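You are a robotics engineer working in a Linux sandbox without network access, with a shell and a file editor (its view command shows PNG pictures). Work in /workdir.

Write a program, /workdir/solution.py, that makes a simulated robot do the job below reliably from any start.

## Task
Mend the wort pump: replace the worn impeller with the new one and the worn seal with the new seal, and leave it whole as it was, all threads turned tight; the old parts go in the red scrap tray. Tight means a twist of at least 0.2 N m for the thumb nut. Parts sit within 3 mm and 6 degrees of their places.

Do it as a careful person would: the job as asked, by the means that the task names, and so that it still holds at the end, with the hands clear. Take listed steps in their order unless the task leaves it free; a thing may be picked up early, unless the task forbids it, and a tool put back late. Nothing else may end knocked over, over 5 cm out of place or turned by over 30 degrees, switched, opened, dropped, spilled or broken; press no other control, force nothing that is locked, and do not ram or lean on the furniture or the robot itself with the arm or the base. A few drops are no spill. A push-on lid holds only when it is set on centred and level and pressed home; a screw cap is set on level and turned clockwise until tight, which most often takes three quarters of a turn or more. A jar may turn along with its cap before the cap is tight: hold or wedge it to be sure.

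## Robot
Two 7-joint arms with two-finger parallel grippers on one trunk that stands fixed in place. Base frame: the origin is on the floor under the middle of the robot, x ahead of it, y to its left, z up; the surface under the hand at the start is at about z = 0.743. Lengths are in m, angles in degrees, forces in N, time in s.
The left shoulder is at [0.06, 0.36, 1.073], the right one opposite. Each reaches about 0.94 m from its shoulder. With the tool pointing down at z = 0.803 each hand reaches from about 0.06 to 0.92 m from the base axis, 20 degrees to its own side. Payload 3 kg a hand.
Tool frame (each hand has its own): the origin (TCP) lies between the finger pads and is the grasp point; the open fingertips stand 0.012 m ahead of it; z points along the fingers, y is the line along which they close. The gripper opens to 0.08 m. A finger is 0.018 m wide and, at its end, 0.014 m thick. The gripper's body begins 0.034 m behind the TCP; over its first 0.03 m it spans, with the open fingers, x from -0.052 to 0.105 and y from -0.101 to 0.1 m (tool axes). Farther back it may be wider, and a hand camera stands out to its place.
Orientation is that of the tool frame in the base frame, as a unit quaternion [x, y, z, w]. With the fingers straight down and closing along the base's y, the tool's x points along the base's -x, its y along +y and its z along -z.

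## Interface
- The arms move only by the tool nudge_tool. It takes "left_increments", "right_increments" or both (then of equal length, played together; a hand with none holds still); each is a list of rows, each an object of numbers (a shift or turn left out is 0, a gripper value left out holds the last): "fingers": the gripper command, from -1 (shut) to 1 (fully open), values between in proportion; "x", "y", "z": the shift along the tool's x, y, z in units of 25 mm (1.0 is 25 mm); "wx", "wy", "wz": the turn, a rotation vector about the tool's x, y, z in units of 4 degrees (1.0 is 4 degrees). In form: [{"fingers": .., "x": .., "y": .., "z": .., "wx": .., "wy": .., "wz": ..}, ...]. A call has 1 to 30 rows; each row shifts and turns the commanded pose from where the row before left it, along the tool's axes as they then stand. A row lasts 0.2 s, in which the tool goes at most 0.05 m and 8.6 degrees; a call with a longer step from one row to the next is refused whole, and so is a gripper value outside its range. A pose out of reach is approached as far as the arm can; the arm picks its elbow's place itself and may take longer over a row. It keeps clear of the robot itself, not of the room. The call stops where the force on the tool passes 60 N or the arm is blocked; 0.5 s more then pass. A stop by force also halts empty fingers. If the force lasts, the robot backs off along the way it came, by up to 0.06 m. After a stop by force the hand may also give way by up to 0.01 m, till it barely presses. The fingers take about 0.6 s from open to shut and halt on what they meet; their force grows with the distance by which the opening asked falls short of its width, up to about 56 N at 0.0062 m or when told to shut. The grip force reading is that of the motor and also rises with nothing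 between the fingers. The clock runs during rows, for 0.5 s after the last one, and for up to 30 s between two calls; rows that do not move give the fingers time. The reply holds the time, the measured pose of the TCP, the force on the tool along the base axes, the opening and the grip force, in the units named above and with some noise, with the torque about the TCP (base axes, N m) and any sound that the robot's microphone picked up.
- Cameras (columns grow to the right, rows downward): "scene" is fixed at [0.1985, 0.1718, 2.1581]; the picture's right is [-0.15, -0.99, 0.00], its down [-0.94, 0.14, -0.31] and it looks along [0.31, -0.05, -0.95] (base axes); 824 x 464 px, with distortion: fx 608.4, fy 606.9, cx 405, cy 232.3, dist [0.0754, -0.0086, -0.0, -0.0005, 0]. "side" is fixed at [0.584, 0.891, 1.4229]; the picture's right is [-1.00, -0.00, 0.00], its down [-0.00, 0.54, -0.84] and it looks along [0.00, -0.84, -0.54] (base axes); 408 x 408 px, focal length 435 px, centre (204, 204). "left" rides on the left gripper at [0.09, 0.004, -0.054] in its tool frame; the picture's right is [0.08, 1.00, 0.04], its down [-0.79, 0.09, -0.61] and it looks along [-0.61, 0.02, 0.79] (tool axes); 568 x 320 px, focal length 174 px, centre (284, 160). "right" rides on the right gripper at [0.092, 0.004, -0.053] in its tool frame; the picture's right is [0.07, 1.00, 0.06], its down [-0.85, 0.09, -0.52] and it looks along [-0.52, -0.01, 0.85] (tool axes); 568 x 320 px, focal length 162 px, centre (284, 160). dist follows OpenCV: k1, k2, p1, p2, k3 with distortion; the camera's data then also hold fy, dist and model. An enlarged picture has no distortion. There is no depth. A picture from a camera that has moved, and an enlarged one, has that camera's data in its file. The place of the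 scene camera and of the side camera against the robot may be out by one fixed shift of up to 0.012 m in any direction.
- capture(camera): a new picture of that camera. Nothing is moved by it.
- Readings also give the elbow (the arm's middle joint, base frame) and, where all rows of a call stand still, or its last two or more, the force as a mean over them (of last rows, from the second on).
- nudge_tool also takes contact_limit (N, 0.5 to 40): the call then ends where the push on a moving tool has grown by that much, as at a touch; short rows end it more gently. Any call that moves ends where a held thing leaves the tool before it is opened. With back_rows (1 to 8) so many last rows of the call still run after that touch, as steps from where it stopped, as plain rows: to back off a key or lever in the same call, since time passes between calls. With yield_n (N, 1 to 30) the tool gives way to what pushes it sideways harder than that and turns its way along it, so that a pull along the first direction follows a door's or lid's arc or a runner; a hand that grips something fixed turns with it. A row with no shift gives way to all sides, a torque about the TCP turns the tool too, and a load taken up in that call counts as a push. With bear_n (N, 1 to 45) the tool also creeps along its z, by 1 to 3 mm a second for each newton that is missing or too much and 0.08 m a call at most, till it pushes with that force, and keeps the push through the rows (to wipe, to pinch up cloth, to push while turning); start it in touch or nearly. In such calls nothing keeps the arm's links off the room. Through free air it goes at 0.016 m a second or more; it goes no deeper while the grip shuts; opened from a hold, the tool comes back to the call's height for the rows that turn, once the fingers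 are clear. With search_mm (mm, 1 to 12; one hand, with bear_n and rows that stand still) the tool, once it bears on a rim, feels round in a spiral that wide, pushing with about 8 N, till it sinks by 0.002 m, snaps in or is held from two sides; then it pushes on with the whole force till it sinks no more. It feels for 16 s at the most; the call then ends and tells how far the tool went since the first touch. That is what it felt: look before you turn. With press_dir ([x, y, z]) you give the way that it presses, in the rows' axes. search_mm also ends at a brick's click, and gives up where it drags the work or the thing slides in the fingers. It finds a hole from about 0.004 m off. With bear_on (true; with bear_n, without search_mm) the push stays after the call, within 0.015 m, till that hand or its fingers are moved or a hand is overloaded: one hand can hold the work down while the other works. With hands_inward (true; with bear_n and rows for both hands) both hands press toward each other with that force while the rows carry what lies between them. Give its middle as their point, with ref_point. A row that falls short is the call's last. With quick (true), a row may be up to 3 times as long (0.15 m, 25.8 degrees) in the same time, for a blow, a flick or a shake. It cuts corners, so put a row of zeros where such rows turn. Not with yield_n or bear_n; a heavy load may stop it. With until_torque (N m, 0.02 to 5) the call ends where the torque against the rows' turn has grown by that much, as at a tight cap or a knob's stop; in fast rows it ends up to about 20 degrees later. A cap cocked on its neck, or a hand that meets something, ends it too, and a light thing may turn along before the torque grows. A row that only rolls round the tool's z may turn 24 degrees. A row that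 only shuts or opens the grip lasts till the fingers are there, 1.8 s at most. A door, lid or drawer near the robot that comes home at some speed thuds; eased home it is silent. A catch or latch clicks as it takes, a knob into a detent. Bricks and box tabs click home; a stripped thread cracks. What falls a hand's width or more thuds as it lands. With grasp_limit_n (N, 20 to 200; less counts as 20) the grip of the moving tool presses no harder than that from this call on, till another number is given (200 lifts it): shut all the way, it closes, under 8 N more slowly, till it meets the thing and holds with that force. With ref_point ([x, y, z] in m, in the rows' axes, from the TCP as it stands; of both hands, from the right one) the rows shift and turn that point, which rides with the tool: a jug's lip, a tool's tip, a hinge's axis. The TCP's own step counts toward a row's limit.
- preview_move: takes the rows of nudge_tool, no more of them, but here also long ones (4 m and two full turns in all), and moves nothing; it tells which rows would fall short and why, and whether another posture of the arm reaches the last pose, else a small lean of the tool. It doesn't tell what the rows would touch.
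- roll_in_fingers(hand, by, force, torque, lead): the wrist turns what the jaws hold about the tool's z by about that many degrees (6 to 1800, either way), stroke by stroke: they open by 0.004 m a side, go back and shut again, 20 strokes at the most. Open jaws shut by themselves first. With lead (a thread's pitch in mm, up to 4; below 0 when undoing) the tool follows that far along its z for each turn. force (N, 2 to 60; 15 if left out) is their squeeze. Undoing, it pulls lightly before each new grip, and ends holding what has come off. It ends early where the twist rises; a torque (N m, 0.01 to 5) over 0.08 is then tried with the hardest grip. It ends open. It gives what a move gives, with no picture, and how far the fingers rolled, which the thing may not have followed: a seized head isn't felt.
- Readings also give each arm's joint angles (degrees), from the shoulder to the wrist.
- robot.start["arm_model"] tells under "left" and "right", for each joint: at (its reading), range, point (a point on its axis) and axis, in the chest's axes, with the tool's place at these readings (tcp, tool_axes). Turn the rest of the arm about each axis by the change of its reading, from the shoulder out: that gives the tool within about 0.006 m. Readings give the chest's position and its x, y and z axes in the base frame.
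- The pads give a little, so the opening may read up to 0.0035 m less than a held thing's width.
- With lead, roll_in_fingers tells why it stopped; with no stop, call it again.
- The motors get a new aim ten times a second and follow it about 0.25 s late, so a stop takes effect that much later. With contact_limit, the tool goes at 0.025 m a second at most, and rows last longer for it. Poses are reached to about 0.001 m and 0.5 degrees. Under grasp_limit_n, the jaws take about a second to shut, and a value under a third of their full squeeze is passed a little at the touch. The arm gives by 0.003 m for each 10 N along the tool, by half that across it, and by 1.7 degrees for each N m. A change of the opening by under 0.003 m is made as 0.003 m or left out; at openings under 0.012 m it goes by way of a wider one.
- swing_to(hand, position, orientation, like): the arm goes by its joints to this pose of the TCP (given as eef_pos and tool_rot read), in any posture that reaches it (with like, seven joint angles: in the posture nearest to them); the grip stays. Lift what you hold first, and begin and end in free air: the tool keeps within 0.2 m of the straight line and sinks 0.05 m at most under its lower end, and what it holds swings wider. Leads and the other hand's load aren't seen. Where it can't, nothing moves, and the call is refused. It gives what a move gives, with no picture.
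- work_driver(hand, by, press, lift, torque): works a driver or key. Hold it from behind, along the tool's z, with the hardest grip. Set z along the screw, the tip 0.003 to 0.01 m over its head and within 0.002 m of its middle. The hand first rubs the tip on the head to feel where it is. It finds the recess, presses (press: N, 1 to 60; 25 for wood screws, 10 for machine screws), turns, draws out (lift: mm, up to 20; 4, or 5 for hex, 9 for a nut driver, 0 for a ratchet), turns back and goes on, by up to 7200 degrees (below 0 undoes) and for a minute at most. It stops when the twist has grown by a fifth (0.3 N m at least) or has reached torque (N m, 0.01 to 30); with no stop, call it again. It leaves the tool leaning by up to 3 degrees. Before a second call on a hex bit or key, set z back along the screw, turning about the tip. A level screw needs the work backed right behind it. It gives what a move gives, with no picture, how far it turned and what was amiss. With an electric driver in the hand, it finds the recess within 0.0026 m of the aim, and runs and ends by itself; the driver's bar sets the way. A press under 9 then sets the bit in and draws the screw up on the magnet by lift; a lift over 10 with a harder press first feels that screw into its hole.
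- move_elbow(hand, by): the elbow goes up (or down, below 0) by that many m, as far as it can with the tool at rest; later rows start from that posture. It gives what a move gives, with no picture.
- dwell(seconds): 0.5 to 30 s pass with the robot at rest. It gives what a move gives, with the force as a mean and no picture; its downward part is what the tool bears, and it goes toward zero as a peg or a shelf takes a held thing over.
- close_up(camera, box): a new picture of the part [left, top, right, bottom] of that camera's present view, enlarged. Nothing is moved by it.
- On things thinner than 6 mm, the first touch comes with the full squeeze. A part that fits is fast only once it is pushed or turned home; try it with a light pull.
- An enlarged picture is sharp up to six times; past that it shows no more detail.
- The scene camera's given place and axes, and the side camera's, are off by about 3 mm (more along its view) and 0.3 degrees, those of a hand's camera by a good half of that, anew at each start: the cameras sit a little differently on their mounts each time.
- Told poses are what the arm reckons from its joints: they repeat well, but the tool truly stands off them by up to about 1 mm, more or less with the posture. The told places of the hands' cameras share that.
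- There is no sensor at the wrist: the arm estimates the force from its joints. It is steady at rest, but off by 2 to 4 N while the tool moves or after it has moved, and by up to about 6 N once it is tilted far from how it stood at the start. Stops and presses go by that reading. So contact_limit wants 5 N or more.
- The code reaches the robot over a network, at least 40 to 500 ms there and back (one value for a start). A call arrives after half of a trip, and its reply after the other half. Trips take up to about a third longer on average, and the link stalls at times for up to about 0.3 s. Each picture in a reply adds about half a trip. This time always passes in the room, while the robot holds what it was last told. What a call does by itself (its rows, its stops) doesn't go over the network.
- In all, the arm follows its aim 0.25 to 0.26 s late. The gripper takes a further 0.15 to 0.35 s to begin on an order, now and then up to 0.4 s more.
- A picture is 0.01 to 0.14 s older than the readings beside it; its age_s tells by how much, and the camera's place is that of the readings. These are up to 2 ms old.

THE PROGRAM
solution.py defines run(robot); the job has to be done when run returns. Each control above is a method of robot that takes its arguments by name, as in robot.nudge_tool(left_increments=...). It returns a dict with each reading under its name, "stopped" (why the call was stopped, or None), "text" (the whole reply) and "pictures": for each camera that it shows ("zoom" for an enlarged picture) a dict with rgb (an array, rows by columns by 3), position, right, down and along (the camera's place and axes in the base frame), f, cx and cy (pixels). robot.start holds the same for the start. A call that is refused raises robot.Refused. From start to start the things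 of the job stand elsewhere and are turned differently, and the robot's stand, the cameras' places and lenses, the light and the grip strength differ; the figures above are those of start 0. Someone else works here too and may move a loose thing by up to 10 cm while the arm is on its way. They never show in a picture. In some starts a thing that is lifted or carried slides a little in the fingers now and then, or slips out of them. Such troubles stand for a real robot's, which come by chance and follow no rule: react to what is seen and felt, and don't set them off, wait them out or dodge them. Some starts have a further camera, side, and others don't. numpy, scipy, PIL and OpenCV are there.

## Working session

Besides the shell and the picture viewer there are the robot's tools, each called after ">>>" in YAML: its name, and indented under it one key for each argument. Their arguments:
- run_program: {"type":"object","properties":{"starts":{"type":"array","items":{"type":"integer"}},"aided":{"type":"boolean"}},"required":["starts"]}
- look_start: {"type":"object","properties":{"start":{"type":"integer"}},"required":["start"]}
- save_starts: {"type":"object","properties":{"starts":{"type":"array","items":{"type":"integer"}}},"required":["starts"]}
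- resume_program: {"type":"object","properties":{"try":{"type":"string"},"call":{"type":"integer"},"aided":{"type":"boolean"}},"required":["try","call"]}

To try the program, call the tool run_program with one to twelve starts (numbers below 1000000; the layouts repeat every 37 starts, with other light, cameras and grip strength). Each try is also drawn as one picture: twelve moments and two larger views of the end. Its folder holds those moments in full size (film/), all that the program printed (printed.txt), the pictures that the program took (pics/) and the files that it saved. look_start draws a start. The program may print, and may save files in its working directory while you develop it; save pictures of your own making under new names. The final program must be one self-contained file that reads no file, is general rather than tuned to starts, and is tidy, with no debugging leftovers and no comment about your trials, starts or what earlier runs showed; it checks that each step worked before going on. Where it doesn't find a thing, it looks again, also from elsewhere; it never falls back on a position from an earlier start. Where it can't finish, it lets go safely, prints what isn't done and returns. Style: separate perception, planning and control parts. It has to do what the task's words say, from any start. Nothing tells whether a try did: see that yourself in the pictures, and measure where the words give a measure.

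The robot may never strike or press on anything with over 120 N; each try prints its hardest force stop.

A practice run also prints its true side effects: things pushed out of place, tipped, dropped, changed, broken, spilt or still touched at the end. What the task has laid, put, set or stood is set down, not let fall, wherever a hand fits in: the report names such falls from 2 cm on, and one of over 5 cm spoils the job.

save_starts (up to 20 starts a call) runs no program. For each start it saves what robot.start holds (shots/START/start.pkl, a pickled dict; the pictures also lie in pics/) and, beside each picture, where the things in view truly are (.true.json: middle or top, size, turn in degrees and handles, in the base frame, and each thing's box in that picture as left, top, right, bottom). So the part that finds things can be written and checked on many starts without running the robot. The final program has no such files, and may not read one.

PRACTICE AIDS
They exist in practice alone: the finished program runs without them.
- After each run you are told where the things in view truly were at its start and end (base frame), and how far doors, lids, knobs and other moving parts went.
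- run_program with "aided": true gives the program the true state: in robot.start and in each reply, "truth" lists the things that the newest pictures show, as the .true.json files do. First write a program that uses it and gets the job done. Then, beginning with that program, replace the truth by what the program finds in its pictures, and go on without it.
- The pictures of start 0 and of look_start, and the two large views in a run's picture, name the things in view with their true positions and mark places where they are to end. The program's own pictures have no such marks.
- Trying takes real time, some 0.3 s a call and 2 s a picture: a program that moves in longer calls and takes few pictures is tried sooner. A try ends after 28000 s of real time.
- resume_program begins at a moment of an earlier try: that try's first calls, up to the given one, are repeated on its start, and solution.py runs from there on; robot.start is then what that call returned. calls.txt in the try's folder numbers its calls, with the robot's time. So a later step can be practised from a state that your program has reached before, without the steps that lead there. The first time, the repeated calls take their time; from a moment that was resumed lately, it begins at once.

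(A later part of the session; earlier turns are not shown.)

```bash
cd /workdir && cat src/5_handling.py
```

```text
# ======================================================================================================
# The job
# ======================================================================================================

# The share of a part's outline that must show: where the part is expected, anywhere else, and to need no further look.
SEEN, FOUND, SURE = 0.5, 0.65, 0.75
HOVER = 0.06                # how far above a grip the hand looks at the part
TRIES = 5


def attempt(action, *arguments):
    """Returns what went wrong, or None. A picture that nothing can be fitted to counts as a setback too."""
    try:
        action(*arguments)
    except (Trouble, ValueError, IndexError) as setback:
        print(f'Setback: {setback}.')
        return setback
    return None


def gather(looks):
    """The sightings of one look after another, until one is beyond doubt."""
    sightings = []
    for look in looks:
        sightings += look
        if any(sighting.support > SURE for sighting in look):
            break
    return sightings


class Handler:
    """Finds, takes, carries and sets down parts with either hand. One hand works at a time; the other rests."""

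    def __init__(self, robot):
        link = Link(robot)
        self.arms = {side: Arm(link, side) for side in SIDES}
        self.cameras = {side: Camera(link, side, arm) for side, arm in self.arms.items()}
        self.scene = Camera(link, 'scene')
        self.bench = None
        self.overview = None    # the scene camera's view of the table as it was at first
        self.balked = None      # the held part, if it met something where it was to be set down
        self.mirages = []       # the tops of sightings that did not bear a nearer look

    @property
    def fitter(self):
        """The arm that works on the pump."""
        return self.nearest_arm(self.bench.pump.studs(0))

    def reaches(self, first):
        return [first.reach] + [arm.reach for arm in self.arms.values() if arm is not first]

    def nearest_arm(self, points):
        return min(self.arms.values(), key=lambda arm: apart(points, arm.reach.shoulder).max())

    def rest(self, but=None):
        for arm in self.arms.values():
            if arm is not but and apart(arm.pos, arm.reach.rest().pos) > 0.03:
                arm.travel(*plan_path(arm.reach, arm.aim, arm.reach.rest(), self.bench))

    def go(self, arm, goal, opening=None):
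        self.rest(but=arm)
        arm.travel(*plan_path(arm.reach, arm.aim, goal, self.bench, arm.hold), opening)

    def can_carry(self, arm, goal):
        """A steep lean may bring a joint to its end: then the robot is asked."""
        return abs(goal.lean) < 25 or arm.can_fly(plan_path(arm.reach, arm.aim, raised(goal, HOVER), self.bench, arm.hold) + [goal])

    # ---- Looking

    def calibrate(self):
        """Draw both hands back and see by their fingers how their cameras sit."""
        for side, arm in self.arms.items():
            camera, rest = self.cameras[side], arm.reach.rest()
            for yaw in (0, 40, -40):
                arm.fly([rest._replace(yaw=yaw)], 0.08)
                error = camera_error(camera.close(arm.pos, 0.036))
                if error is not None:
                    camera.error = camera.error + error
                    break

    def survey(self):
        """Find the pump, the tray and the room on the table. Returns the tops of the nuts."""
        for guess in pump_candidates(self.scene.whole()):
            view = self.scene.close(guess.axis(0.17), 0.1)
            found = measure_pump([view], guess, 0.008, 0)
            if found:
                break
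        else:
            raise Trouble('the pump was not seen')
        rough = found[0]
        self.map_bench(rough)
        self.bench.parts = [Part('cover', COVER, rough.scale, Seat(rough.axis(COVER_Z + 0.02), 0.0))]
        arm, views = self.fitter, []
        for yaw in sorted(arm.reach.yaws(rough.foot, 120, rough.outlet + 60), reverse=arm.side == 'left'):
            self.go(arm, Pose(rough.axis(COVER_Z) + 0.07 * UP, yaw, 0.0), 0.08)
            views.append(self.cameras[arm.side].close(rough.axis(NUT_SEATED_Z), 0.065))
        found = measure_pump(views, rough, 0.028, 0.028)
        if not found:
            raise Trouble('the pump could not be measured')
        seen, knobs = found
        lean = least_lean(arm.reach, [seen.axis(COVER_Z)])
        top_z = self.feel_height(arm, [seen.axis(COVER_Z)], lean)
        spots = plan_spots([arm.reach], Part('fingers', NUT, 1), self.bench)
        table_z = self.feel_height(arm, [at(spot, seen.foot[2]) for spot in spots], lean)
        pump = Pump(at(seen.foot, table_z), (top_z - table_z) / COVER_Z, seen.outlet)
        self.scene.error = self.scene.error + fixed_camera_error(view, rough, pump)
        self.map_bench(pump)
        return knobs + pump.axis(COVER_Z) - seen.axis(COVER_Z)

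    def map_bench(self, pump):
        self.rest()
        self.overview = self.scene.whole()
        views = [self.overview] + [view for camera in self.cameras.values() for view in (camera.first, camera.whole())
                                   if view.shows(table_round(pump)).mean() > 0.2]
        tray = next(filter(None, (find_tray(view, pump) for view in views)), None)
        if not tray:
            raise Trouble('the scrap tray was not seen')
        floor = box_of_shifts((tray.length / 2 - 0.01, tray.width / 2 - 0.01, 0), 0.02) @ about_z(tray.yaw).T
        known = [(*point, 0.005) for point in tray.middle + floor + TRAY_H * UP]
        for arm in self.arms.values():
            arm.reach.table_z = pump.foot[2]
        self.bench = Bench(pump, tray, [], *map_table(views, pump, known + [(*pump.axis(COVER_Z), PLATE_R * pump.scale)]))

    def feel_height(self, arm, points, lean):
        """The height of a surface, felt with the fingertips at one of these points where it was seen."""
        for point in points:
            pose = touch_pose(arm.reach, point, lean)
            self.go(arm, raised(pose, 0.04), 0.012)
            if not arm.creep(raised(pose, 0.008)):
                arm.touch(raised(pose, -0.012))
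            if not arm.push(0.004) and abs(arm.pos[2] - pose.pos[2]) < 0.008:
                return point[2] + arm.pos[2] - pose.pos[2]
        raise Trouble('nothing was felt where a surface was seen')

    def unclaimed(self, part, sightings):
        """The fair sightings over the table that are not of another part of the same kind."""
        others = [other for other in self.bench.parts if other is not part and other.kind is part.kind and not other.lost]
        return [seen for seen in sightings if seen.support > SEEN and apart(self.bench.spots, seen.top).min() < 0.15
                and all(apart(seen.top - part.height / 2 * seen.axes[:, 2], other.middle) > part.radius for other in others)]

    def accept(self, part, sightings):
        """Put the part where it was best seen. Returns whether it was seen at all."""
        if sightings:
            part.top, part.axes, _ = max(sightings, key=lambda sighting: sighting.support)
            part.felt = part.lost = False
            part.fitted = part.kind is not NUT and self.bench.pump.carries(part)
        return bool(sightings)

    def glimpse(self, arm, part):
        """Sightings of a part from the hand that hovers over it."""
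        view = self.cameras[arm.side].close(part.middle, part.radius + 0.03)
        if part.kind is SEAL:
            return self.unclaimed(part, find_ring(view, part, part.top, self.bench.table_z + np.array([0, TRAY_FLOOR, REST_H])))
        tilts = sorted(TILTS[part.kind], key=lambda tilt: abs(tilt - part.tilt))
        place = at(part.middle, part.top[2] - part.rise(tilts[0]))
        finders = [partial(find_resting, tilt=tilt, place=place, reach=0.025) for tilt in tilts]
        return gather(self.unclaimed(part, find(view, part)) for find in ([finders[0], find_drawn] if part.fitted else finders))

    def look_on_pump(self, part):
        """See how a part lies on the pump, from further sides if need be. Returns whether it is there."""
        def look_from(yaw):
            self.go(arm, Pose(above, yaw, 0.0), 0.08)
            return self.glimpse(arm, part)

        arm, above = self.fitter, part.seat.top + (HOVER + FINGERTIP) * UP
        yaws = sorted(arm.reach.yaws(above, 90, arm.aim.yaw), key=lambda yaw: abs(yaw - arm.aim.yaw))
        return self.accept(part, gather(map(look_from, yaws)))

    def confirm(self, arm, part, learn=False):
        """Sight a part; where its place was known by touch and it is seen near there, that place stands.

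        With learn, the difference is put down to the camera.
        """
        top, axes, felt = part.top, part.axes, part.felt
        if not self.accept(part, self.glimpse(arm, part)):
            return False
        if felt and np.linalg.norm(top - part.top) < (0.005 if learn else 0.002):
            if learn:
                self.cameras[arm.side].learn(top - part.top)
            part.top, part.felt = top, True
            if part.kind is NUT or np.abs(axes - part.axes).max() < 0.025:
                part.axes = axes
        return True

    def search(self, part):
        """Look for a part: in its seat if it was lost near there, where the scene has changed, and then all over."""
        last = part.top, part.axes
        if part.lost and apart(part.top, part.seat.top) < 0.06 and not self.doubt(part.seat.top):
            part.top, part.axes = part.seat.top, about_z(part.seat.yaw)
            if self.look_on_pump(part):
                return
        part.top, part.axes = last
        self.rest()
        changes = find_changes(self.overview, self.scene.whole(), self.bench.table_z + 0.025) if part.lost else []
        likely, every = plan_search(part, self.bench, changes)
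        passes = ((likely, False), (likely[:4], True), (every, False), (every, True))
        for patches, from_hands in passes if len(self.mirages) < 3 * TRIES else ():
            looks = (self.scan(self.camera_over(place, from_hands), part, place, reach) for place, reach in patches)
            if self.accept(part, [sighting for sighting in gather(looks) if sighting.support > FOUND]):
                return
        raise Missing(f'the {part.name} was not found')

    def doubt(self, top):
        return 0.1 * sum(np.linalg.norm(top - mirage) < 0.01 for mirage in self.mirages)

    def camera_over(self, place, from_hands):
        """Get a free view of the place, for the scene camera or for that of the nearer hand. Returns the camera."""
        if not from_hands:
            self.rest()
            return self.scene
        arm = self.nearest_arm(place)
        self.go(arm, plan_lookout(arm.reach, place, self.bench), 0.08)
        return self.cameras[arm.side]

    def scan(self, camera, part, place, reach):
        """Sightings of a part on one patch. A seal is put half way between its floor and the height of its rest."""
        def on_its_floor(top, axes, support):
            top = view.at_height(top, top[2] + max(self.bench.floor_z(top) - place[2], REST_H / 2 * (part.kind is SEAL)))
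            return Sighting(top, axes, support - self.doubt(top))

        view = camera.close(place, max(reach, 0.12) + max(part.radius, part.height))
        return gather(self.unclaimed(part, [on_its_floor(*seen) for seen in find_resting(view, part, tilt, place, reach)])
                      for tilt in (TILTS[part.kind] if reach < 0.1 or apart(place, part.top) < 0.3 else (0,)))

    def gauge(self, arm):
        """See how the held part sits, and follow what it has slid since the last look. Seen end on, its swing does not show."""
        part, before = arm.hold.part, arm.hold.seen
        view = self.cameras[arm.side].close(part.middle, part.radius + 0.02)
        vague = part.fallen or (part.worn and part.kind is IMPELLER)
        for sunk, least in ((0, SURE if vague else SEEN), (0.016, SURE if vague else FOUND)):
            top, axes, support = find_held(view, part, part.top - sunk * UP, part.axes)[0]
            if support > least:
                break
        else:
            arm.shut()
            return
        if part.kind is SEAL:
            part.top, part.axes = top, axes
        elif before:
            sight, shift = unit(top - view.place), top - arm.pos - arm.axes @ before[0]
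            swing = np.eye(3) if abs(sight @ part.axes[:, 2]) > 0.93 else axes @ (arm.axes @ before[1]).T
            if np.linalg.norm(np.cross(shift, sight)) < 0.0008 and np.linalg.norm(swing[:2, 2]) < 0.03:
                return
            part.top, part.axes = part.top + shift, swing @ part.axes
        arm.hold = Hold(part, arm.pos, arm.axes, ((top - arm.pos) @ arm.axes, arm.axes.T @ axes))

    def check_tray(self, arm):
        """Look at the tray from the hand that holds a part over it. Returns whether it is seen in its place."""
        bench = self.bench
        tray = find_tray_again(self.cameras[arm.side].whole(), bench.pump, bench.tray)
        if tray and apart(tray.middle, bench.tray.middle) < 0.012 and abs(tray.yaw - bench.tray.yaw) < 8:
            return True
        if not tray:
            self.park(arm, [arm.reach])
            self.rest()
            tray = find_tray_again(self.scene.whole(), bench.pump, bench.tray)
        if not tray:
            raise Trouble('the scrap tray was not seen')
        bench.move_tray(tray)
        return False

    # ---- Moving parts

    def grasp(self, arm, part, grip):
        """Go down to the grip and shut. Returns whether the part is held; if not, the hand is open above it again."""
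        above, width = arm.aim, width_in(grip, part)
        arm.move(raised(grip, 0.035))
        arm.creep(grip)
        if arm.pos[2] < grip.pos[2] + 0.003 and abs(arm.shut() - width) < 0.0015 + 0.06 * width:
            if part.kind is not SEAL:
                part.top = part.top + arm.centred(part.middle) - part.middle
            arm.hold = Hold(part, arm.pos, arm.axes)
            self.gauge(arm)
            return True
        arm.open(opening_for(part))
        arm.move(above)
        return False

    def seize(self, part, first, lean=0, cost=None):
        """Grip a part where it stands, with this arm if that can. Returns the arm that holds it."""
        misses, failed = 0, []
        for _ in range(2 * TRIES):
            grip, planned = plan_grip(self.reaches(first), part, self.bench, lean, cost, failed), part.top
            arm = grip and self.arms[grip.reach.side]
            if grip and attempt(self.go, arm, raised(grip.pose, HOVER), opening_for(part)):
                failed.append(grip.pose)
            elif not grip or misses == 2 or not (self.confirm(arm, part) or part.fitted):
                self.mirages.append(planned)
                part.lost, misses, failed = True, 0, failed + [grip.pose] if grip else []
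                self.search(part)
            elif np.linalg.norm(planned - part.top) < 0.015:
                pose = amend_grip(grip, part, self.bench)
                if pose and self.grasp(arm, part, pose):
                    return arm
                misses, failed = misses + 1, failed + [grip.pose]
        raise Trouble(f'the {part.name} could not be gripped')

    def bring(self, part, arm, lean=0, cost=None):
        """Get a part into this hand with about this lean, if need be by way of a place that is handier."""
        for _ in range(TRIES):
            taker = self.seize(part, arm, lean, cost)
            if taker is arm and abs(arm.hold.lean - lean) + arm.hold.tilt * (part.kind is not SEAL) < 8:
                return
            self.park(taker, [taker.reach, arm.reach])
        raise Trouble(f'the {part.name} could not be got into the {arm.side} hand')

    def let_go(self, arm, opening=None):
        """Stop pressing, open and rise."""
        opening = opening or opening_for(arm.hold.part)
        arm.ease()
        arm.open(opening)
        arm.fly([raised(arm.aim, 0.005), raised(arm.aim, 0.015), raised(arm.aim, HOVER)])

    def set_down(self, arm, pose):
        """Stand the held part where this pose was to put it, and see that it is there.

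        A part that meets the table early in a second place hangs lower than was thought; so does a cover held by a lug.
        """
        part = arm.hold.part
        foot = arm.hold.placed(pose.pos, tool_axes(pose))[0] - arm.hold.depth * UP
        self.gauge(arm)
        pose = arm.hold.pose_for(foot + arm.hold.depth * UP, pose.yaw)
        arm.move(raised(pose, 0.03))
        if not arm.creep(raised(pose, 0.012)):
            arm.touch(raised(pose, -0.015))
        elif not (part is self.balked or part.kind is COVER and arm.hold.tilt > 15):
            self.balked = part
            self.bench.shun(foot, part.radius + 0.02)
            raise Trouble(f'something is in the way of the {part.name}')
        self.balked = None
        self.let_go(arm)
        part.top = at(part.middle if part.fallen else part.foot, foot[2] + part.height)
        part.axes, part.felt = about_z(part.yaw), part.kind is not SEAL
        if not self.confirm(arm, part, learn=abs(arm.aim.lean) < 18):
            part.lost = True
            self.search(part)

    def park(self, arm, reaches):
        """Stand the held part on the table where these arms can take it."""
        for spot in plan_spots(reaches, arm.hold.part, self.bench):
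            pose = plan_set_down(arm.reach, arm.hold, arm.aim.yaw, [spot], self.bench)
            if pose and self.can_carry(arm, pose):
                try:
                    self.go(arm, raised(pose, HOVER))
                except Trouble:
                    self.bench.shun(spot, 0.07 if arm.hold else 0.0)
                    raise
                return self.set_down(arm, pose)
        raise Trouble(f'no room to put the {arm.hold.part.name} down')

    def free_hands(self):
        """Get the hands empty and clear of the work."""
        for arm in self.arms.values():
            if apart(arm.pos, arm.reach.rest().pos) > 0.03 or arm.hold:
                arm.take_aim()
                if arm.hold and not arm.hold.part.fitted:
                    arm.move(arm.reach.nearest(raised(arm.aim, HOVER)), step=0.004)
                    self.park(arm, [arm.reach])
                else:
                    self.let_go(arm, min(arm.width + 0.008, 0.08))

    def lower_loads(self):
        """As a last resort, leave what is still held on whatever is under it."""
        for arm in self.arms.values():
            if arm.hold:
                arm.touch(arm.aim._replace(pos=at(arm.aim.pos, self.bench.table_z)))
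                self.let_go(arm)

    def recover(self):
        """After a mishap: free the hands, search for what is lost, and take a nut that has fallen on the pump off it."""
        self.free_hands()
        for part in self.bench.parts if self.bench else []:
            if part.lost:
                self.search(part)
            if part.kind is NUT and not part.fitted and self.bench.pump.carries(part):
                arm = self.seize(part, self.fitter)
                self.park(arm, [arm.reach])

    def scrap(self, part):
        """Put a part into the tray, from the hand that holds it or from the table."""
        for _ in range(2 * TRIES):
            nearest = self.nearest_arm(self.bench.tray.middle)
            places = tray_places(nearest.reach, part, self.bench.tray)
            arm = next((arm for arm in self.arms.values() if arm.hold), None)
            if not arm and self.bench.in_tray(part.middle, part.radius):
                return
            arm = arm or self.seize(part, nearest, least_lean(nearest.reach, places[:1], 0.008))
            pose = plan_set_down(arm.reach, arm.hold, arm.aim.yaw, places, self.bench)
            if not (pose and self.can_carry(arm, pose)):
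                self.park(arm, [arm.reach, nearest.reach])
                continue
            self.go(arm, raised(pose, HOVER))
            if self.check_tray(arm):
                self.set_down(arm, pose)
        raise Trouble(f'the {part.name} did not get into the tray')
```

```bash
cd /workdir && cat src/6_job.py
```

```text
TIGHT = 0.3         # the twist that a tight nut must bear, in N m: more than is asked, since the reading is rough
LIGHT, FIRM = 0.009, 0.042      # how far the hand lags behind its aim in a light push and in a firm one
NUT_GRIP = 30       # the squeeze for running a nut down: the pads slip before the thread is strained, in N


class Repair:
    """The steps of the job."""

    def __init__(self, robot):
        self.hands = Handler(robot)
        self.parts = {}

    bench = property(lambda self: self.hands.bench)
    pump = property(lambda self: self.bench.pump)
    fitter = property(lambda self: self.hands.fitter)

    def steps(self):
        nuts = [f'nut {number}' for number in (1, 2, 3)]
        return ([('survey the table', self.survey)]
                + [(f'take {nut} off', self.remove_nut, nut) for nut in nuts]
                + [('take the cover off', self.remove_cover),
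                   ('scrap the worn impeller', self.scrap_impeller), ('scrap the worn seal', self.scrap_seal),
                   ('fit the new impeller', self.fit_impeller), ('fit the new seal', self.fit_seal),
                   ('see that the impeller is still home', self.press_impeller), ('put the cover on', self.fit_cover)]
                + [(f'put {nut} on', self.fit_nut, nut) for nut in nuts]
                + [('tighten the nuts', self.tighten, nuts), ('draw the hands back', self.hands.rest)])

    def survey(self):
        self.hands.calibrate()
        knobs = self.hands.survey()
        bench, pump = self.bench, self.pump
        impeller_seat, seal_seat = Seat(pump.axis(IMPELLER_Z), pump.outlet + 23), Seat(pump.axis(SEAT_Z + SEAL.height), 0.0)
        parts = [(f'nut {index + 1}', NUT, Seat(top, 0.0)) for index, top in enumerate(knobs)]
        parts += [('cover', COVER, Seat(pump.axis(COVER_Z), pump.outlet)),
                  ('worn impeller', IMPELLER, impeller_seat), ('worn seal', SEAL, seal_seat)]
        bench.parts = [Part(name, kind, pump.scale, seat, fitted=True) for name, kind, seat in parts]
        for part in (Part('new impeller', IMPELLER, pump.scale, impeller_seat), Part('new seal', SEAL, pump.scale, seal_seat)):
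            self.hands.search(part)
            bench.adopt(part)
        self.parts = {part.name: part for part in bench.parts}

    # ---- Nuts

    def reach_for_nut(self, nut, undoing):
        """Plan the strokes and bring the open fingers round the knob, ready for the first."""
        strokes = plan_strokes(self.hands.reaches(self.fitter), nut.top, self.bench.posts(nut))
        arm = self.hands.arms[strokes.reach.side]
        grip = Pose(nut.top - nut.grip_depth * UP, strokes.low if undoing else strokes.high, strokes.lean)
        self.hands.go(arm, raised(grip, 0.035), nut.grip_width + 0.008)
        arm.move(raised(grip, 0.02))
        if arm.creep(raised(grip, 0.004)):
            raise Trouble(f'the fingers did not get round {nut.name}')
        return arm, strokes

    @staticmethod
    def surround_nut(arm, nut, yaw):
        """Turn the open fingers back to this yaw and lower them round the knob."""
        if arm.aim.yaw != yaw:
            arm.roll(yaw)
        arm.move(arm.aim._replace(pos=nut.top - nut.grip_depth * UP))

    @staticmethod
    def grip_nut(arm, nut, force):
        if abs(arm.shut(force) - nut.grip_width) > 0.003:
            raise Trouble(f'{nut.name} is not between the fingers')
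        nut.top = arm.centred(nut.top)

    @staticmethod
    def release_nut(arm, nut):
        """Returns the twist that the nut bore: by so much the reading falls as the fingers open."""
        nut.top, twist = arm.centred(nut.top), arm.twist
        arm.open(nut.grip_width + 0.008)
        twist -= arm.twist
        arm.fly([arm.aim._replace(pos=nut.top + 0.003 * UP)])
        return twist

    def remove_nut(self, name):
        nut, entered = self.parts[name], self.pump.axis(NUT_ENTERED_Z)[2]
        if not nut.fitted:
            return
        arm, (_, _, low, high) = self.reach_for_nut(nut, True)
        for _ in range(int(12 * 360 / (high - low))):
            self.surround_nut(arm, nut, low)
            self.grip_nut(arm, nut, FULL_GRIP)
            rise = np.clip(entered - nut.top[2], 0, PITCH * (high - low) / 360)
            arm.roll(high, rise)
            nut.top = nut.top + rise * UP
            if arm.push(-0.004) and arm.push(-0.008):
                break
            self.release_nut(arm, nut)
        else:
            raise Trouble(f'{name} does not come off')
        nut.seat = Seat(at(nut.top, entered), 0.0)
        nut.top, nut.fitted = arm.pos + nut.grip_depth * UP, False
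        arm.hold = Hold(nut, arm.pos, arm.axes)
        arm.move(raised(arm.aim, 0.025))
        self.hands.gauge(arm)
        self.hands.park(arm, [arm.reach])

    def fit_nut(self, name):
        nut = self.parts[name]
        seat = nut.seat.top
        if not nut.fitted:
            reach, lean, _, high = plan_strokes(self.hands.reaches(self.fitter), seat, self.bench.posts(nut))
            arm = self.hands.arms[reach.side]
            self.hands.bring(nut, arm, lean)
            self.hands.go(arm, raised(arm.hold.pose_for(seat, high), 0.06))
            self.hands.gauge(arm)
            _, _, low, high = plan_strokes([reach], seat, self.bench.posts(nut), [arm.hold.lean])
            self.enter(arm, arm.hold.pose_for(seat, high), 0.003, 10)
            arm.follow([raised(arm.hold.pose_for(nut.top, yaw), -0.002 - PITCH * (high - yaw) / 360)
                        for yaw in np.arange(high, low, -8)], until_torque=1.0)
            if arm.push(-0.008):
                raise Trouble(f'{name} did not catch its thread')
            nut.top, nut.axes, nut.fitted = seat - PITCH * (high - arm.aim.yaw) / 360 * UP, np.eye(3), True
            self.release_nut(arm, nut)
        self.wind_down(nut, nut.top[2] - self.pump.axis(NUT_SEATED_Z + 0.0015)[2], NUT_GRIP)

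    def wind_down(self, nut, depth, force):
        """Turn a nut clockwise as far as would sink it by this depth. Returns the twist that it bore at the end."""
        arm, (_, _, low, high) = self.reach_for_nut(nut, False)
        count, twist = int(np.ceil(360 * depth / PITCH / (high - low))), 0.0
        for _ in range(count):
            self.surround_nut(arm, nut, high)
            self.grip_nut(arm, nut, force)
            arm.roll(high - 360 * depth / PITCH / count, -depth / count)
            nut.top = at(nut.top, max(nut.top[2] - depth / count, self.pump.axis(NUT_SEATED_Z)[2]))
            twist = self.release_nut(arm, nut)
        return twist

    def feel_gaps(self, nuts):
        """How far each nut stands above the cover, by touching their tops and the cover's."""
        tops = [part.top for part in [self.parts['cover']] + nuts]
        lean = least_lean(self.fitter.reach, tops)
        inlet, *heights = (self.hands.feel_height(self.fitter, [top], lean) for top in tops)
        for nut, height in zip(nuts, heights):
            nut.top = at(nut.top, height)
        return np.array(heights) - inlet + (COVER_Z - NUT_SEATED_Z) * self.pump.scale

    def tighten(self, names):
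        """Bring the nuts to one height and go round them a little at a time, until each has twice borne the twist.

        A nut that got ahead of the others would tip the cover, and be forced back when they follow.
        """
        nuts = [self.parts[name] for name in names]
        gaps, proofs = self.feel_gaps(nuts), np.zeros(len(nuts))
        depths = gaps - min(gaps.min(), 0.0003)
        for lap in range(2 * TRIES):
            proofs += [self.wind_down(nut, depth, NUT_GRIP + 4 * lap) > TIGHT for nut, depth in zip(nuts, depths)]
            if proofs.min() >= 2:
                break
            depths = np.full(len(nuts), PITCH * (60 + 7 * lap) / 360)
        if proofs.min() < 2 or self.feel_gaps(nuts).max() > 0.0015:
            raise Trouble('the nuts do not get tight on the cover')

    # ---- Cover and impeller

    def enter(self, arm, home, depth, force):
        """Lower the held part toward its home pose, feeling for the way in, until it is less than depth above it."""
        self.hands.go(arm, raised(home, depth + 0.02))
        arm.touch(raised(home, -0.004))
        if arm.pos[2] > home.pos[2] + depth:
            arm.push(0.003)
        if arm.pos[2] > home.pos[2] + depth:
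            arm.feel_for_hole(force, 5)
        if not home.pos[2] - 0.003 < arm.pos[2] < home.pos[2] + depth:
            raise Trouble(f'the {arm.hold.part.name} does not find its way in')

    def press_home(self, home, opening, lag):
        """Press with the fingertips until the hand lags by so much at most. Returns whether it stalls at the home pose."""
        arm = self.fitter
        self.hands.go(arm, raised(home, 0.03), opening)
        arm.touch(home)
        stalled = arm.press(home, lag)
        arm.move(raised(home, 0.03))
        return stalled

    def over_seat(self, part, period):
        """Carry the held part over its seat and see how it sits in the hand. Returns the hand's pose for home."""
        arm, (top, yaw) = self.fitter, part.seat
        poses = [arm.hold.pose_for(top, turned) for turned in arm.reach.yaws(top, period, yaw - arm.hold.turn)]
        home = best_pose(arm.reach, poses, self.bench.posts(part), opening_for(part))
        if not home:
            raise Trouble(f'the {part.name} sits badly in the hand')
        self.hands.go(arm, raised(home, 0.07))
        self.hands.gauge(arm)
        return arm.hold.pose_for(top, home.yaw + wrap(yaw - arm.hold.turn - home.yaw, period))

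    def cover_grip_cost(self, pose):
        """The camera should face the cover's three lugs, and the wrist must have that turn over the pump too."""
        turn = wrap(pose.yaw - self.parts['cover'].yaw)
        over = [Pose(self.pump.foot, yaw, 0.0) for yaw in self.fitter.reach.yaws(self.pump.foot, 360, self.pump.outlet + turn)]
        return abs(turn) / 60 if over and self.fitter.reach.strain(over[0]) < 0.93 else np.inf

    def draw_off(self, part, height, cost=None):
        """Grip a part of the pump and pull it to this height over its seat. If it was there, the grip tells best where that is."""
        arm = self.hands.seize(part, self.fitter, cost=cost)
        if np.linalg.norm(part.top - part.seat.top) < 0.003:
            part.seat = Seat(part.top, part.yaw)
        if part.kind is IMPELLER:
            self.deepen_grip(arm, part)
        rise = max(part.seat.top[2] + height - part.top[2], 0.01)
        if arm.move(raised(arm.aim, arm.lag + rise), step=0.004) or arm.lag < -0.003:
            raise Trouble(f'the {part.name} does not come off')
        part.fitted = False
        return arm

    @staticmethod
    def deepen_grip(arm, impeller):
        """The fingers reach only the top of a seated impeller: one that sits tight is drawn a little and taken lower down."""
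        start = arm.pos[2]
        if arm.push(-0.02):
            return
        for _ in range(TRIES):
            if arm.pos[2] < start + 0.01:
                arm.push(-0.006)
        arm.ease()
        if impeller.top[2] < impeller.seat.top[2] + 0.03:
            arm.open(impeller.grip_width + 0.008)
            arm.creep(raised(arm.aim, -0.009))
            arm.hold = Hold(impeller, arm.pos, arm.axes)
            arm.shut()

    def expect(self, part):
        if not self.hands.look_on_pump(part):
            part.lost = True
            raise Trouble(f'the {part.name} was not seen on the pump')

    def remove_cover(self):
        if self.parts['cover'].fitted:
            arm = self.draw_off(self.parts['cover'], 0.035, self.cover_grip_cost)
            self.hands.park(arm, [arm.reach])

    def fit_cover(self):
        arm, cover = self.fitter, self.parts['cover']
        self.hands.bring(cover, arm, cost=self.cover_grip_cost)
        self.insert(cover, self.over_seat(cover, 360), 0.005, 20, 0.012)
        self.expect(cover)
        seated = apart(cover.top, cover.seat.top) < 0.003 or self.press_top(cover, LIGHT)
        if not seated or abs(wrap(cover.yaw - cover.seat.yaw)) > 10:
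            raise Trouble('the cover does not sit as it did')

    def scrap_impeller(self):
        worn = self.parts['worn impeller']
        if worn.fitted:
            self.draw_off(worn, 0.08)
            self.parts['new impeller'].seat = worn.seat
        self.hands.scrap(worn)

    def fit_impeller(self):
        impeller = self.parts['new impeller']
        if impeller.fitted:
            arm = self.draw_off(impeller, 0.08)
            self.hands.park(arm, [arm.reach])
        self.hands.bring(impeller, self.fitter)
        self.insert(impeller, self.over_seat(impeller, 60), impeller.height - 0.002, 30, FIRM)
        self.press_impeller()

    def press_impeller(self):
        if not self.press_top(self.parts['new impeller'], FIRM):
            raise Trouble('the new impeller is not home')

    def insert(self, part, home, depth, force, lag):
        """Enter the held part, push it home and let go."""
        arm = self.fitter
        self.enter(arm, home, depth, force)
        if not arm.press(home, lag):
            raise Trouble(f'the {part.name} does not go home')
        self.hands.let_go(arm)
        part.top, part.axes, part.fitted = part.seat.top, about_z(part.yaw), True

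    def press_top(self, part, lag):
        return self.press_home(Pose(part.seat.top + FINGERTIP * UP, self.fitter.aim.yaw, 0.0), 0.012, lag)

    # ---- Seals

    def over_spigot(self, across, height):
        """The fitter's pose with its fingertips at this height of the pump, either side of the axis in this direction."""
        reach, point = self.fitter.reach, self.pump.axis(height) + FINGERTIP * UP
        return min((Pose(point, yaw, 0.0) for yaw in reach.yaws(point, 180, across + 90)), key=reach.strain)

    def grip_rim(self, seal, way, height):
        """Shut the fingers lightly on either side of the spigot. Returns whether the seal is between them."""
        arm, grip = self.fitter, self.over_spigot(way, height)
        self.hands.go(arm, raised(grip, 0.04), 2 * seal.radius + 0.01)
        return not arm.creep(grip) and abs(arm.shut(25) - 2 * seal.radius) < 0.004

    def lift_seal(self, seal, way, height, rise, shift):
        """Take a seal by its rim at this height of the pump, lift it, shift it this way and let go."""
        arm = self.fitter
        if self.grip_rim(seal, way, height + 0.001):
            arm.move(raised(arm.aim, rise), step=0.005)
            arm.move(shifted(arm.aim, shift * heading(way)), step=0.005)
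        self.hands.let_go(arm, 2 * seal.radius + 0.006)

    def shove_seal(self, seal):
        """Push a seal that hangs on the spigot farther off centre, until there is room for a finger inside its high side.

        If it catches, the finger lifts it a little.
        """
        arm, way, off_centre = self.fitter, bearing(seal.top - self.pump.foot), apart(seal.top, self.pump.foot)
        pose = self.over_spigot(way + 90, SPIGOT_Z + 0.002)
        start, end = (shifted(pose, (offset - seal.radius - 0.009) * heading(way))
                      for offset in (off_centre - 0.003, max(0.0195 * seal.scale, off_centre + 0.003)))
        self.hands.go(arm, raised(start, 0.03), 0.0)
        if not arm.creep(start):
            if arm.creep(end, 0.003):
                arm.move(shifted(arm.aim, 0.001 * heading(way) + 0.003 * UP), step=0.001)
                arm.creep(raised(end, 0.003), 0.003)
            arm.move(shifted(arm.aim, -0.002 * heading(way)))

    def pick_seal_off(self, seal):
        """Take a seal off the pump by its wall. One that is round the spigot is first lifted on top of it, off centre."""
        arm = self.fitter
        for _ in range(2 * TRIES):
            grip = plan_perched_grip(arm.reach, seal, self.bench)
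            if grip:
                pose, opening = grip
                self.hands.go(arm, raised(pose, HOVER), opening)
                if self.hands.grasp(arm, seal, pose):
                    seal.fitted = False
                    if not arm.creep(raised(arm.aim, 0.04)):
                        return
                    seal.fitted = True
                    self.hands.let_go(arm)
            elif 0.005 < apart(seal.top, self.pump.foot):
                self.shove_seal(seal)
            else:
                self.lift_seal(seal, self.pump.outlet + BETWEEN_STUDS[0], SEAT_Z, 0.0105 * seal.scale, 0.008)
            self.expect(seal)
        raise Trouble(f'the {seal.name} does not come off')

    def scrap_seal(self):
        worn = self.parts['worn seal']
        if worn.fitted:
            if not worn.felt:
                self.expect(worn)
            self.pick_seal_off(worn)
        self.hands.scrap(worn)

    def fit_seal(self):
        """Lay the seal on the pump, then coax it over the spigot according to how it is seen to lie.

        One that stays a little cocked, or does not follow a light push, may just be a tight fit.
        One that has gone out of sight when pressed may have slipped past its seat, and is lifted and pressed again.
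        """
        seal, cocked, pressed, lifted = self.parts['new seal'], 5, 0, False
        if not seal.fitted:
            self.hands.bring(seal, self.fitter)
            self.lay_seal(seal)
        for _ in range(2 * TRIES):
            self.expect(seal)
            sunk = self.pump.axis(SPIGOT_Z)[2] - seal.foot[2]
            dip = seal.radius * np.sin(np.radians(seal.tilt))
            slope = bearing(seal.top - self.pump.foot + seal.radius * seal.axes[:, 2])
            low = self.pump.between_studs(slope)
            if plan_perched_grip(self.fitter.reach, seal, self.bench):
                self.pick_seal_off(seal)
                self.lay_seal(seal)
            elif seal.tilt > cocked and sunk + dip > 0.0035:
                self.level_seal(seal, slope, sunk, dip)
                cocked = seal.tilt + 2 if seal.tilt < 8 else 5
            elif not self.press_seal(seal, low, FIRM if pressed + (sunk - dip > 0.001) > 1 else LIGHT):
                self.centre_seal(seal, low)
                pressed += 1
            else:
                seal.top, seal.axes = seal.seat.top, np.eye(3)
                if not (self.hands.look_on_pump(seal) or lifted):
                    self.lift_seal(seal, low, FLANGE_Z, 0.008, 0.0)
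                    lifted = True
                elif seal.tilt < 4:
                    return
        raise Trouble('the new seal does not go home')

    def lay_seal(self, seal):
        """Lower the seal round the impeller as far as the finger inside it can go, and let it slide down."""
        arm, impeller = self.fitter, self.parts['new impeller']
        top = impeller.top + (FINGERTIP + 0.0008 + seal.grip_depth) * UP
        poses = [arm.hold.pose_for(top, yaw) for yaw in arm.reach.yaws(top, 10)]
        pose = best_pose(arm.reach, poses, self.pump_studs(), 0.012)
        if not pose:
            raise Trouble('the new seal sits badly in the hand')
        self.hands.go(arm, raised(pose, 0.025))
        self.hands.gauge(arm)
        pose = arm.hold.pose_for(top, pose.yaw)
        arm.move(raised(pose, 0.012))
        arm.creep(pose._replace(pos=at(pose.pos, impeller.top[2] + FINGERTIP + 0.0008)))
        self.hands.let_go(arm, 0.012)
        seal.top, seal.fitted = self.pump.axis(SPIGOT_Z), True

    def level_seal(self, seal, way, sunk, dip):
        """Take a cocked seal by its rim, across its slope, and set its low side on the spigot, so that it swings level."""
        arm = self.fitter
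        if self.grip_rim(seal, self.pump.between_studs(way + 90), SPIGOT_Z - 0.004):
            start, aside = arm.aim, -0.0045 * heading(way)
            for share, rise in ((0, dip + 0.001), (1, dip + 0.001), (0.8, -0.002), (0.4, 0.0)):
                arm.move(shifted(start, share * aside + (sunk + rise) * UP), step=0.002)
            arm.stir(0.003, 0.0025)
        self.hands.let_go(arm, 2 * seal.radius + 0.008)

    def centre_seal(self, seal, way):
        """Take a seal that lies on top of the spigot by its rim and rub it round until it slips down."""
        if self.grip_rim(seal, way, SPIGOT_Z - 0.004):
            self.fitter.stir(0.003, 0.0025)
        self.hands.let_go(self.fitter, 2 * seal.radius + 0.008)

    def press_seal(self, seal, way, lag):
        """Press on the seal's wall in two directions. Returns whether it is home in both."""
        return all(self.press_home(self.over_spigot(across, SEAT_Z + SEAL.height), 2 * seal.radius - seal.grip_width, lag)
                   for across in (way, self.pump.between_studs(way + 90)))

    def pump_studs(self):
        return np.column_stack([self.pump.studs(STUD_Z), np.full(3, 0.003)])


def run(robot):
    repair = Repair(robot)
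    hands, steps, setbacks = repair.hands, repair.steps(), []
    while steps and len(setbacks) < TRIES and not any(isinstance(setback, Missing) for setback in setbacks):
        setback = (setbacks and attempt(hands.recover)) or attempt(*steps[0][1:])
        steps, setbacks = (steps, setbacks + [setback]) if setback else (steps[1:], [])
    if not steps:
        print('The pump is mended.')
        return
    for action in (hands.free_hands, hands.lower_loads, hands.rest) if hands.bench else ():
        attempt(action)
    print('Not done: ' + ', '.join(step[0] for step in steps) + '.')
```

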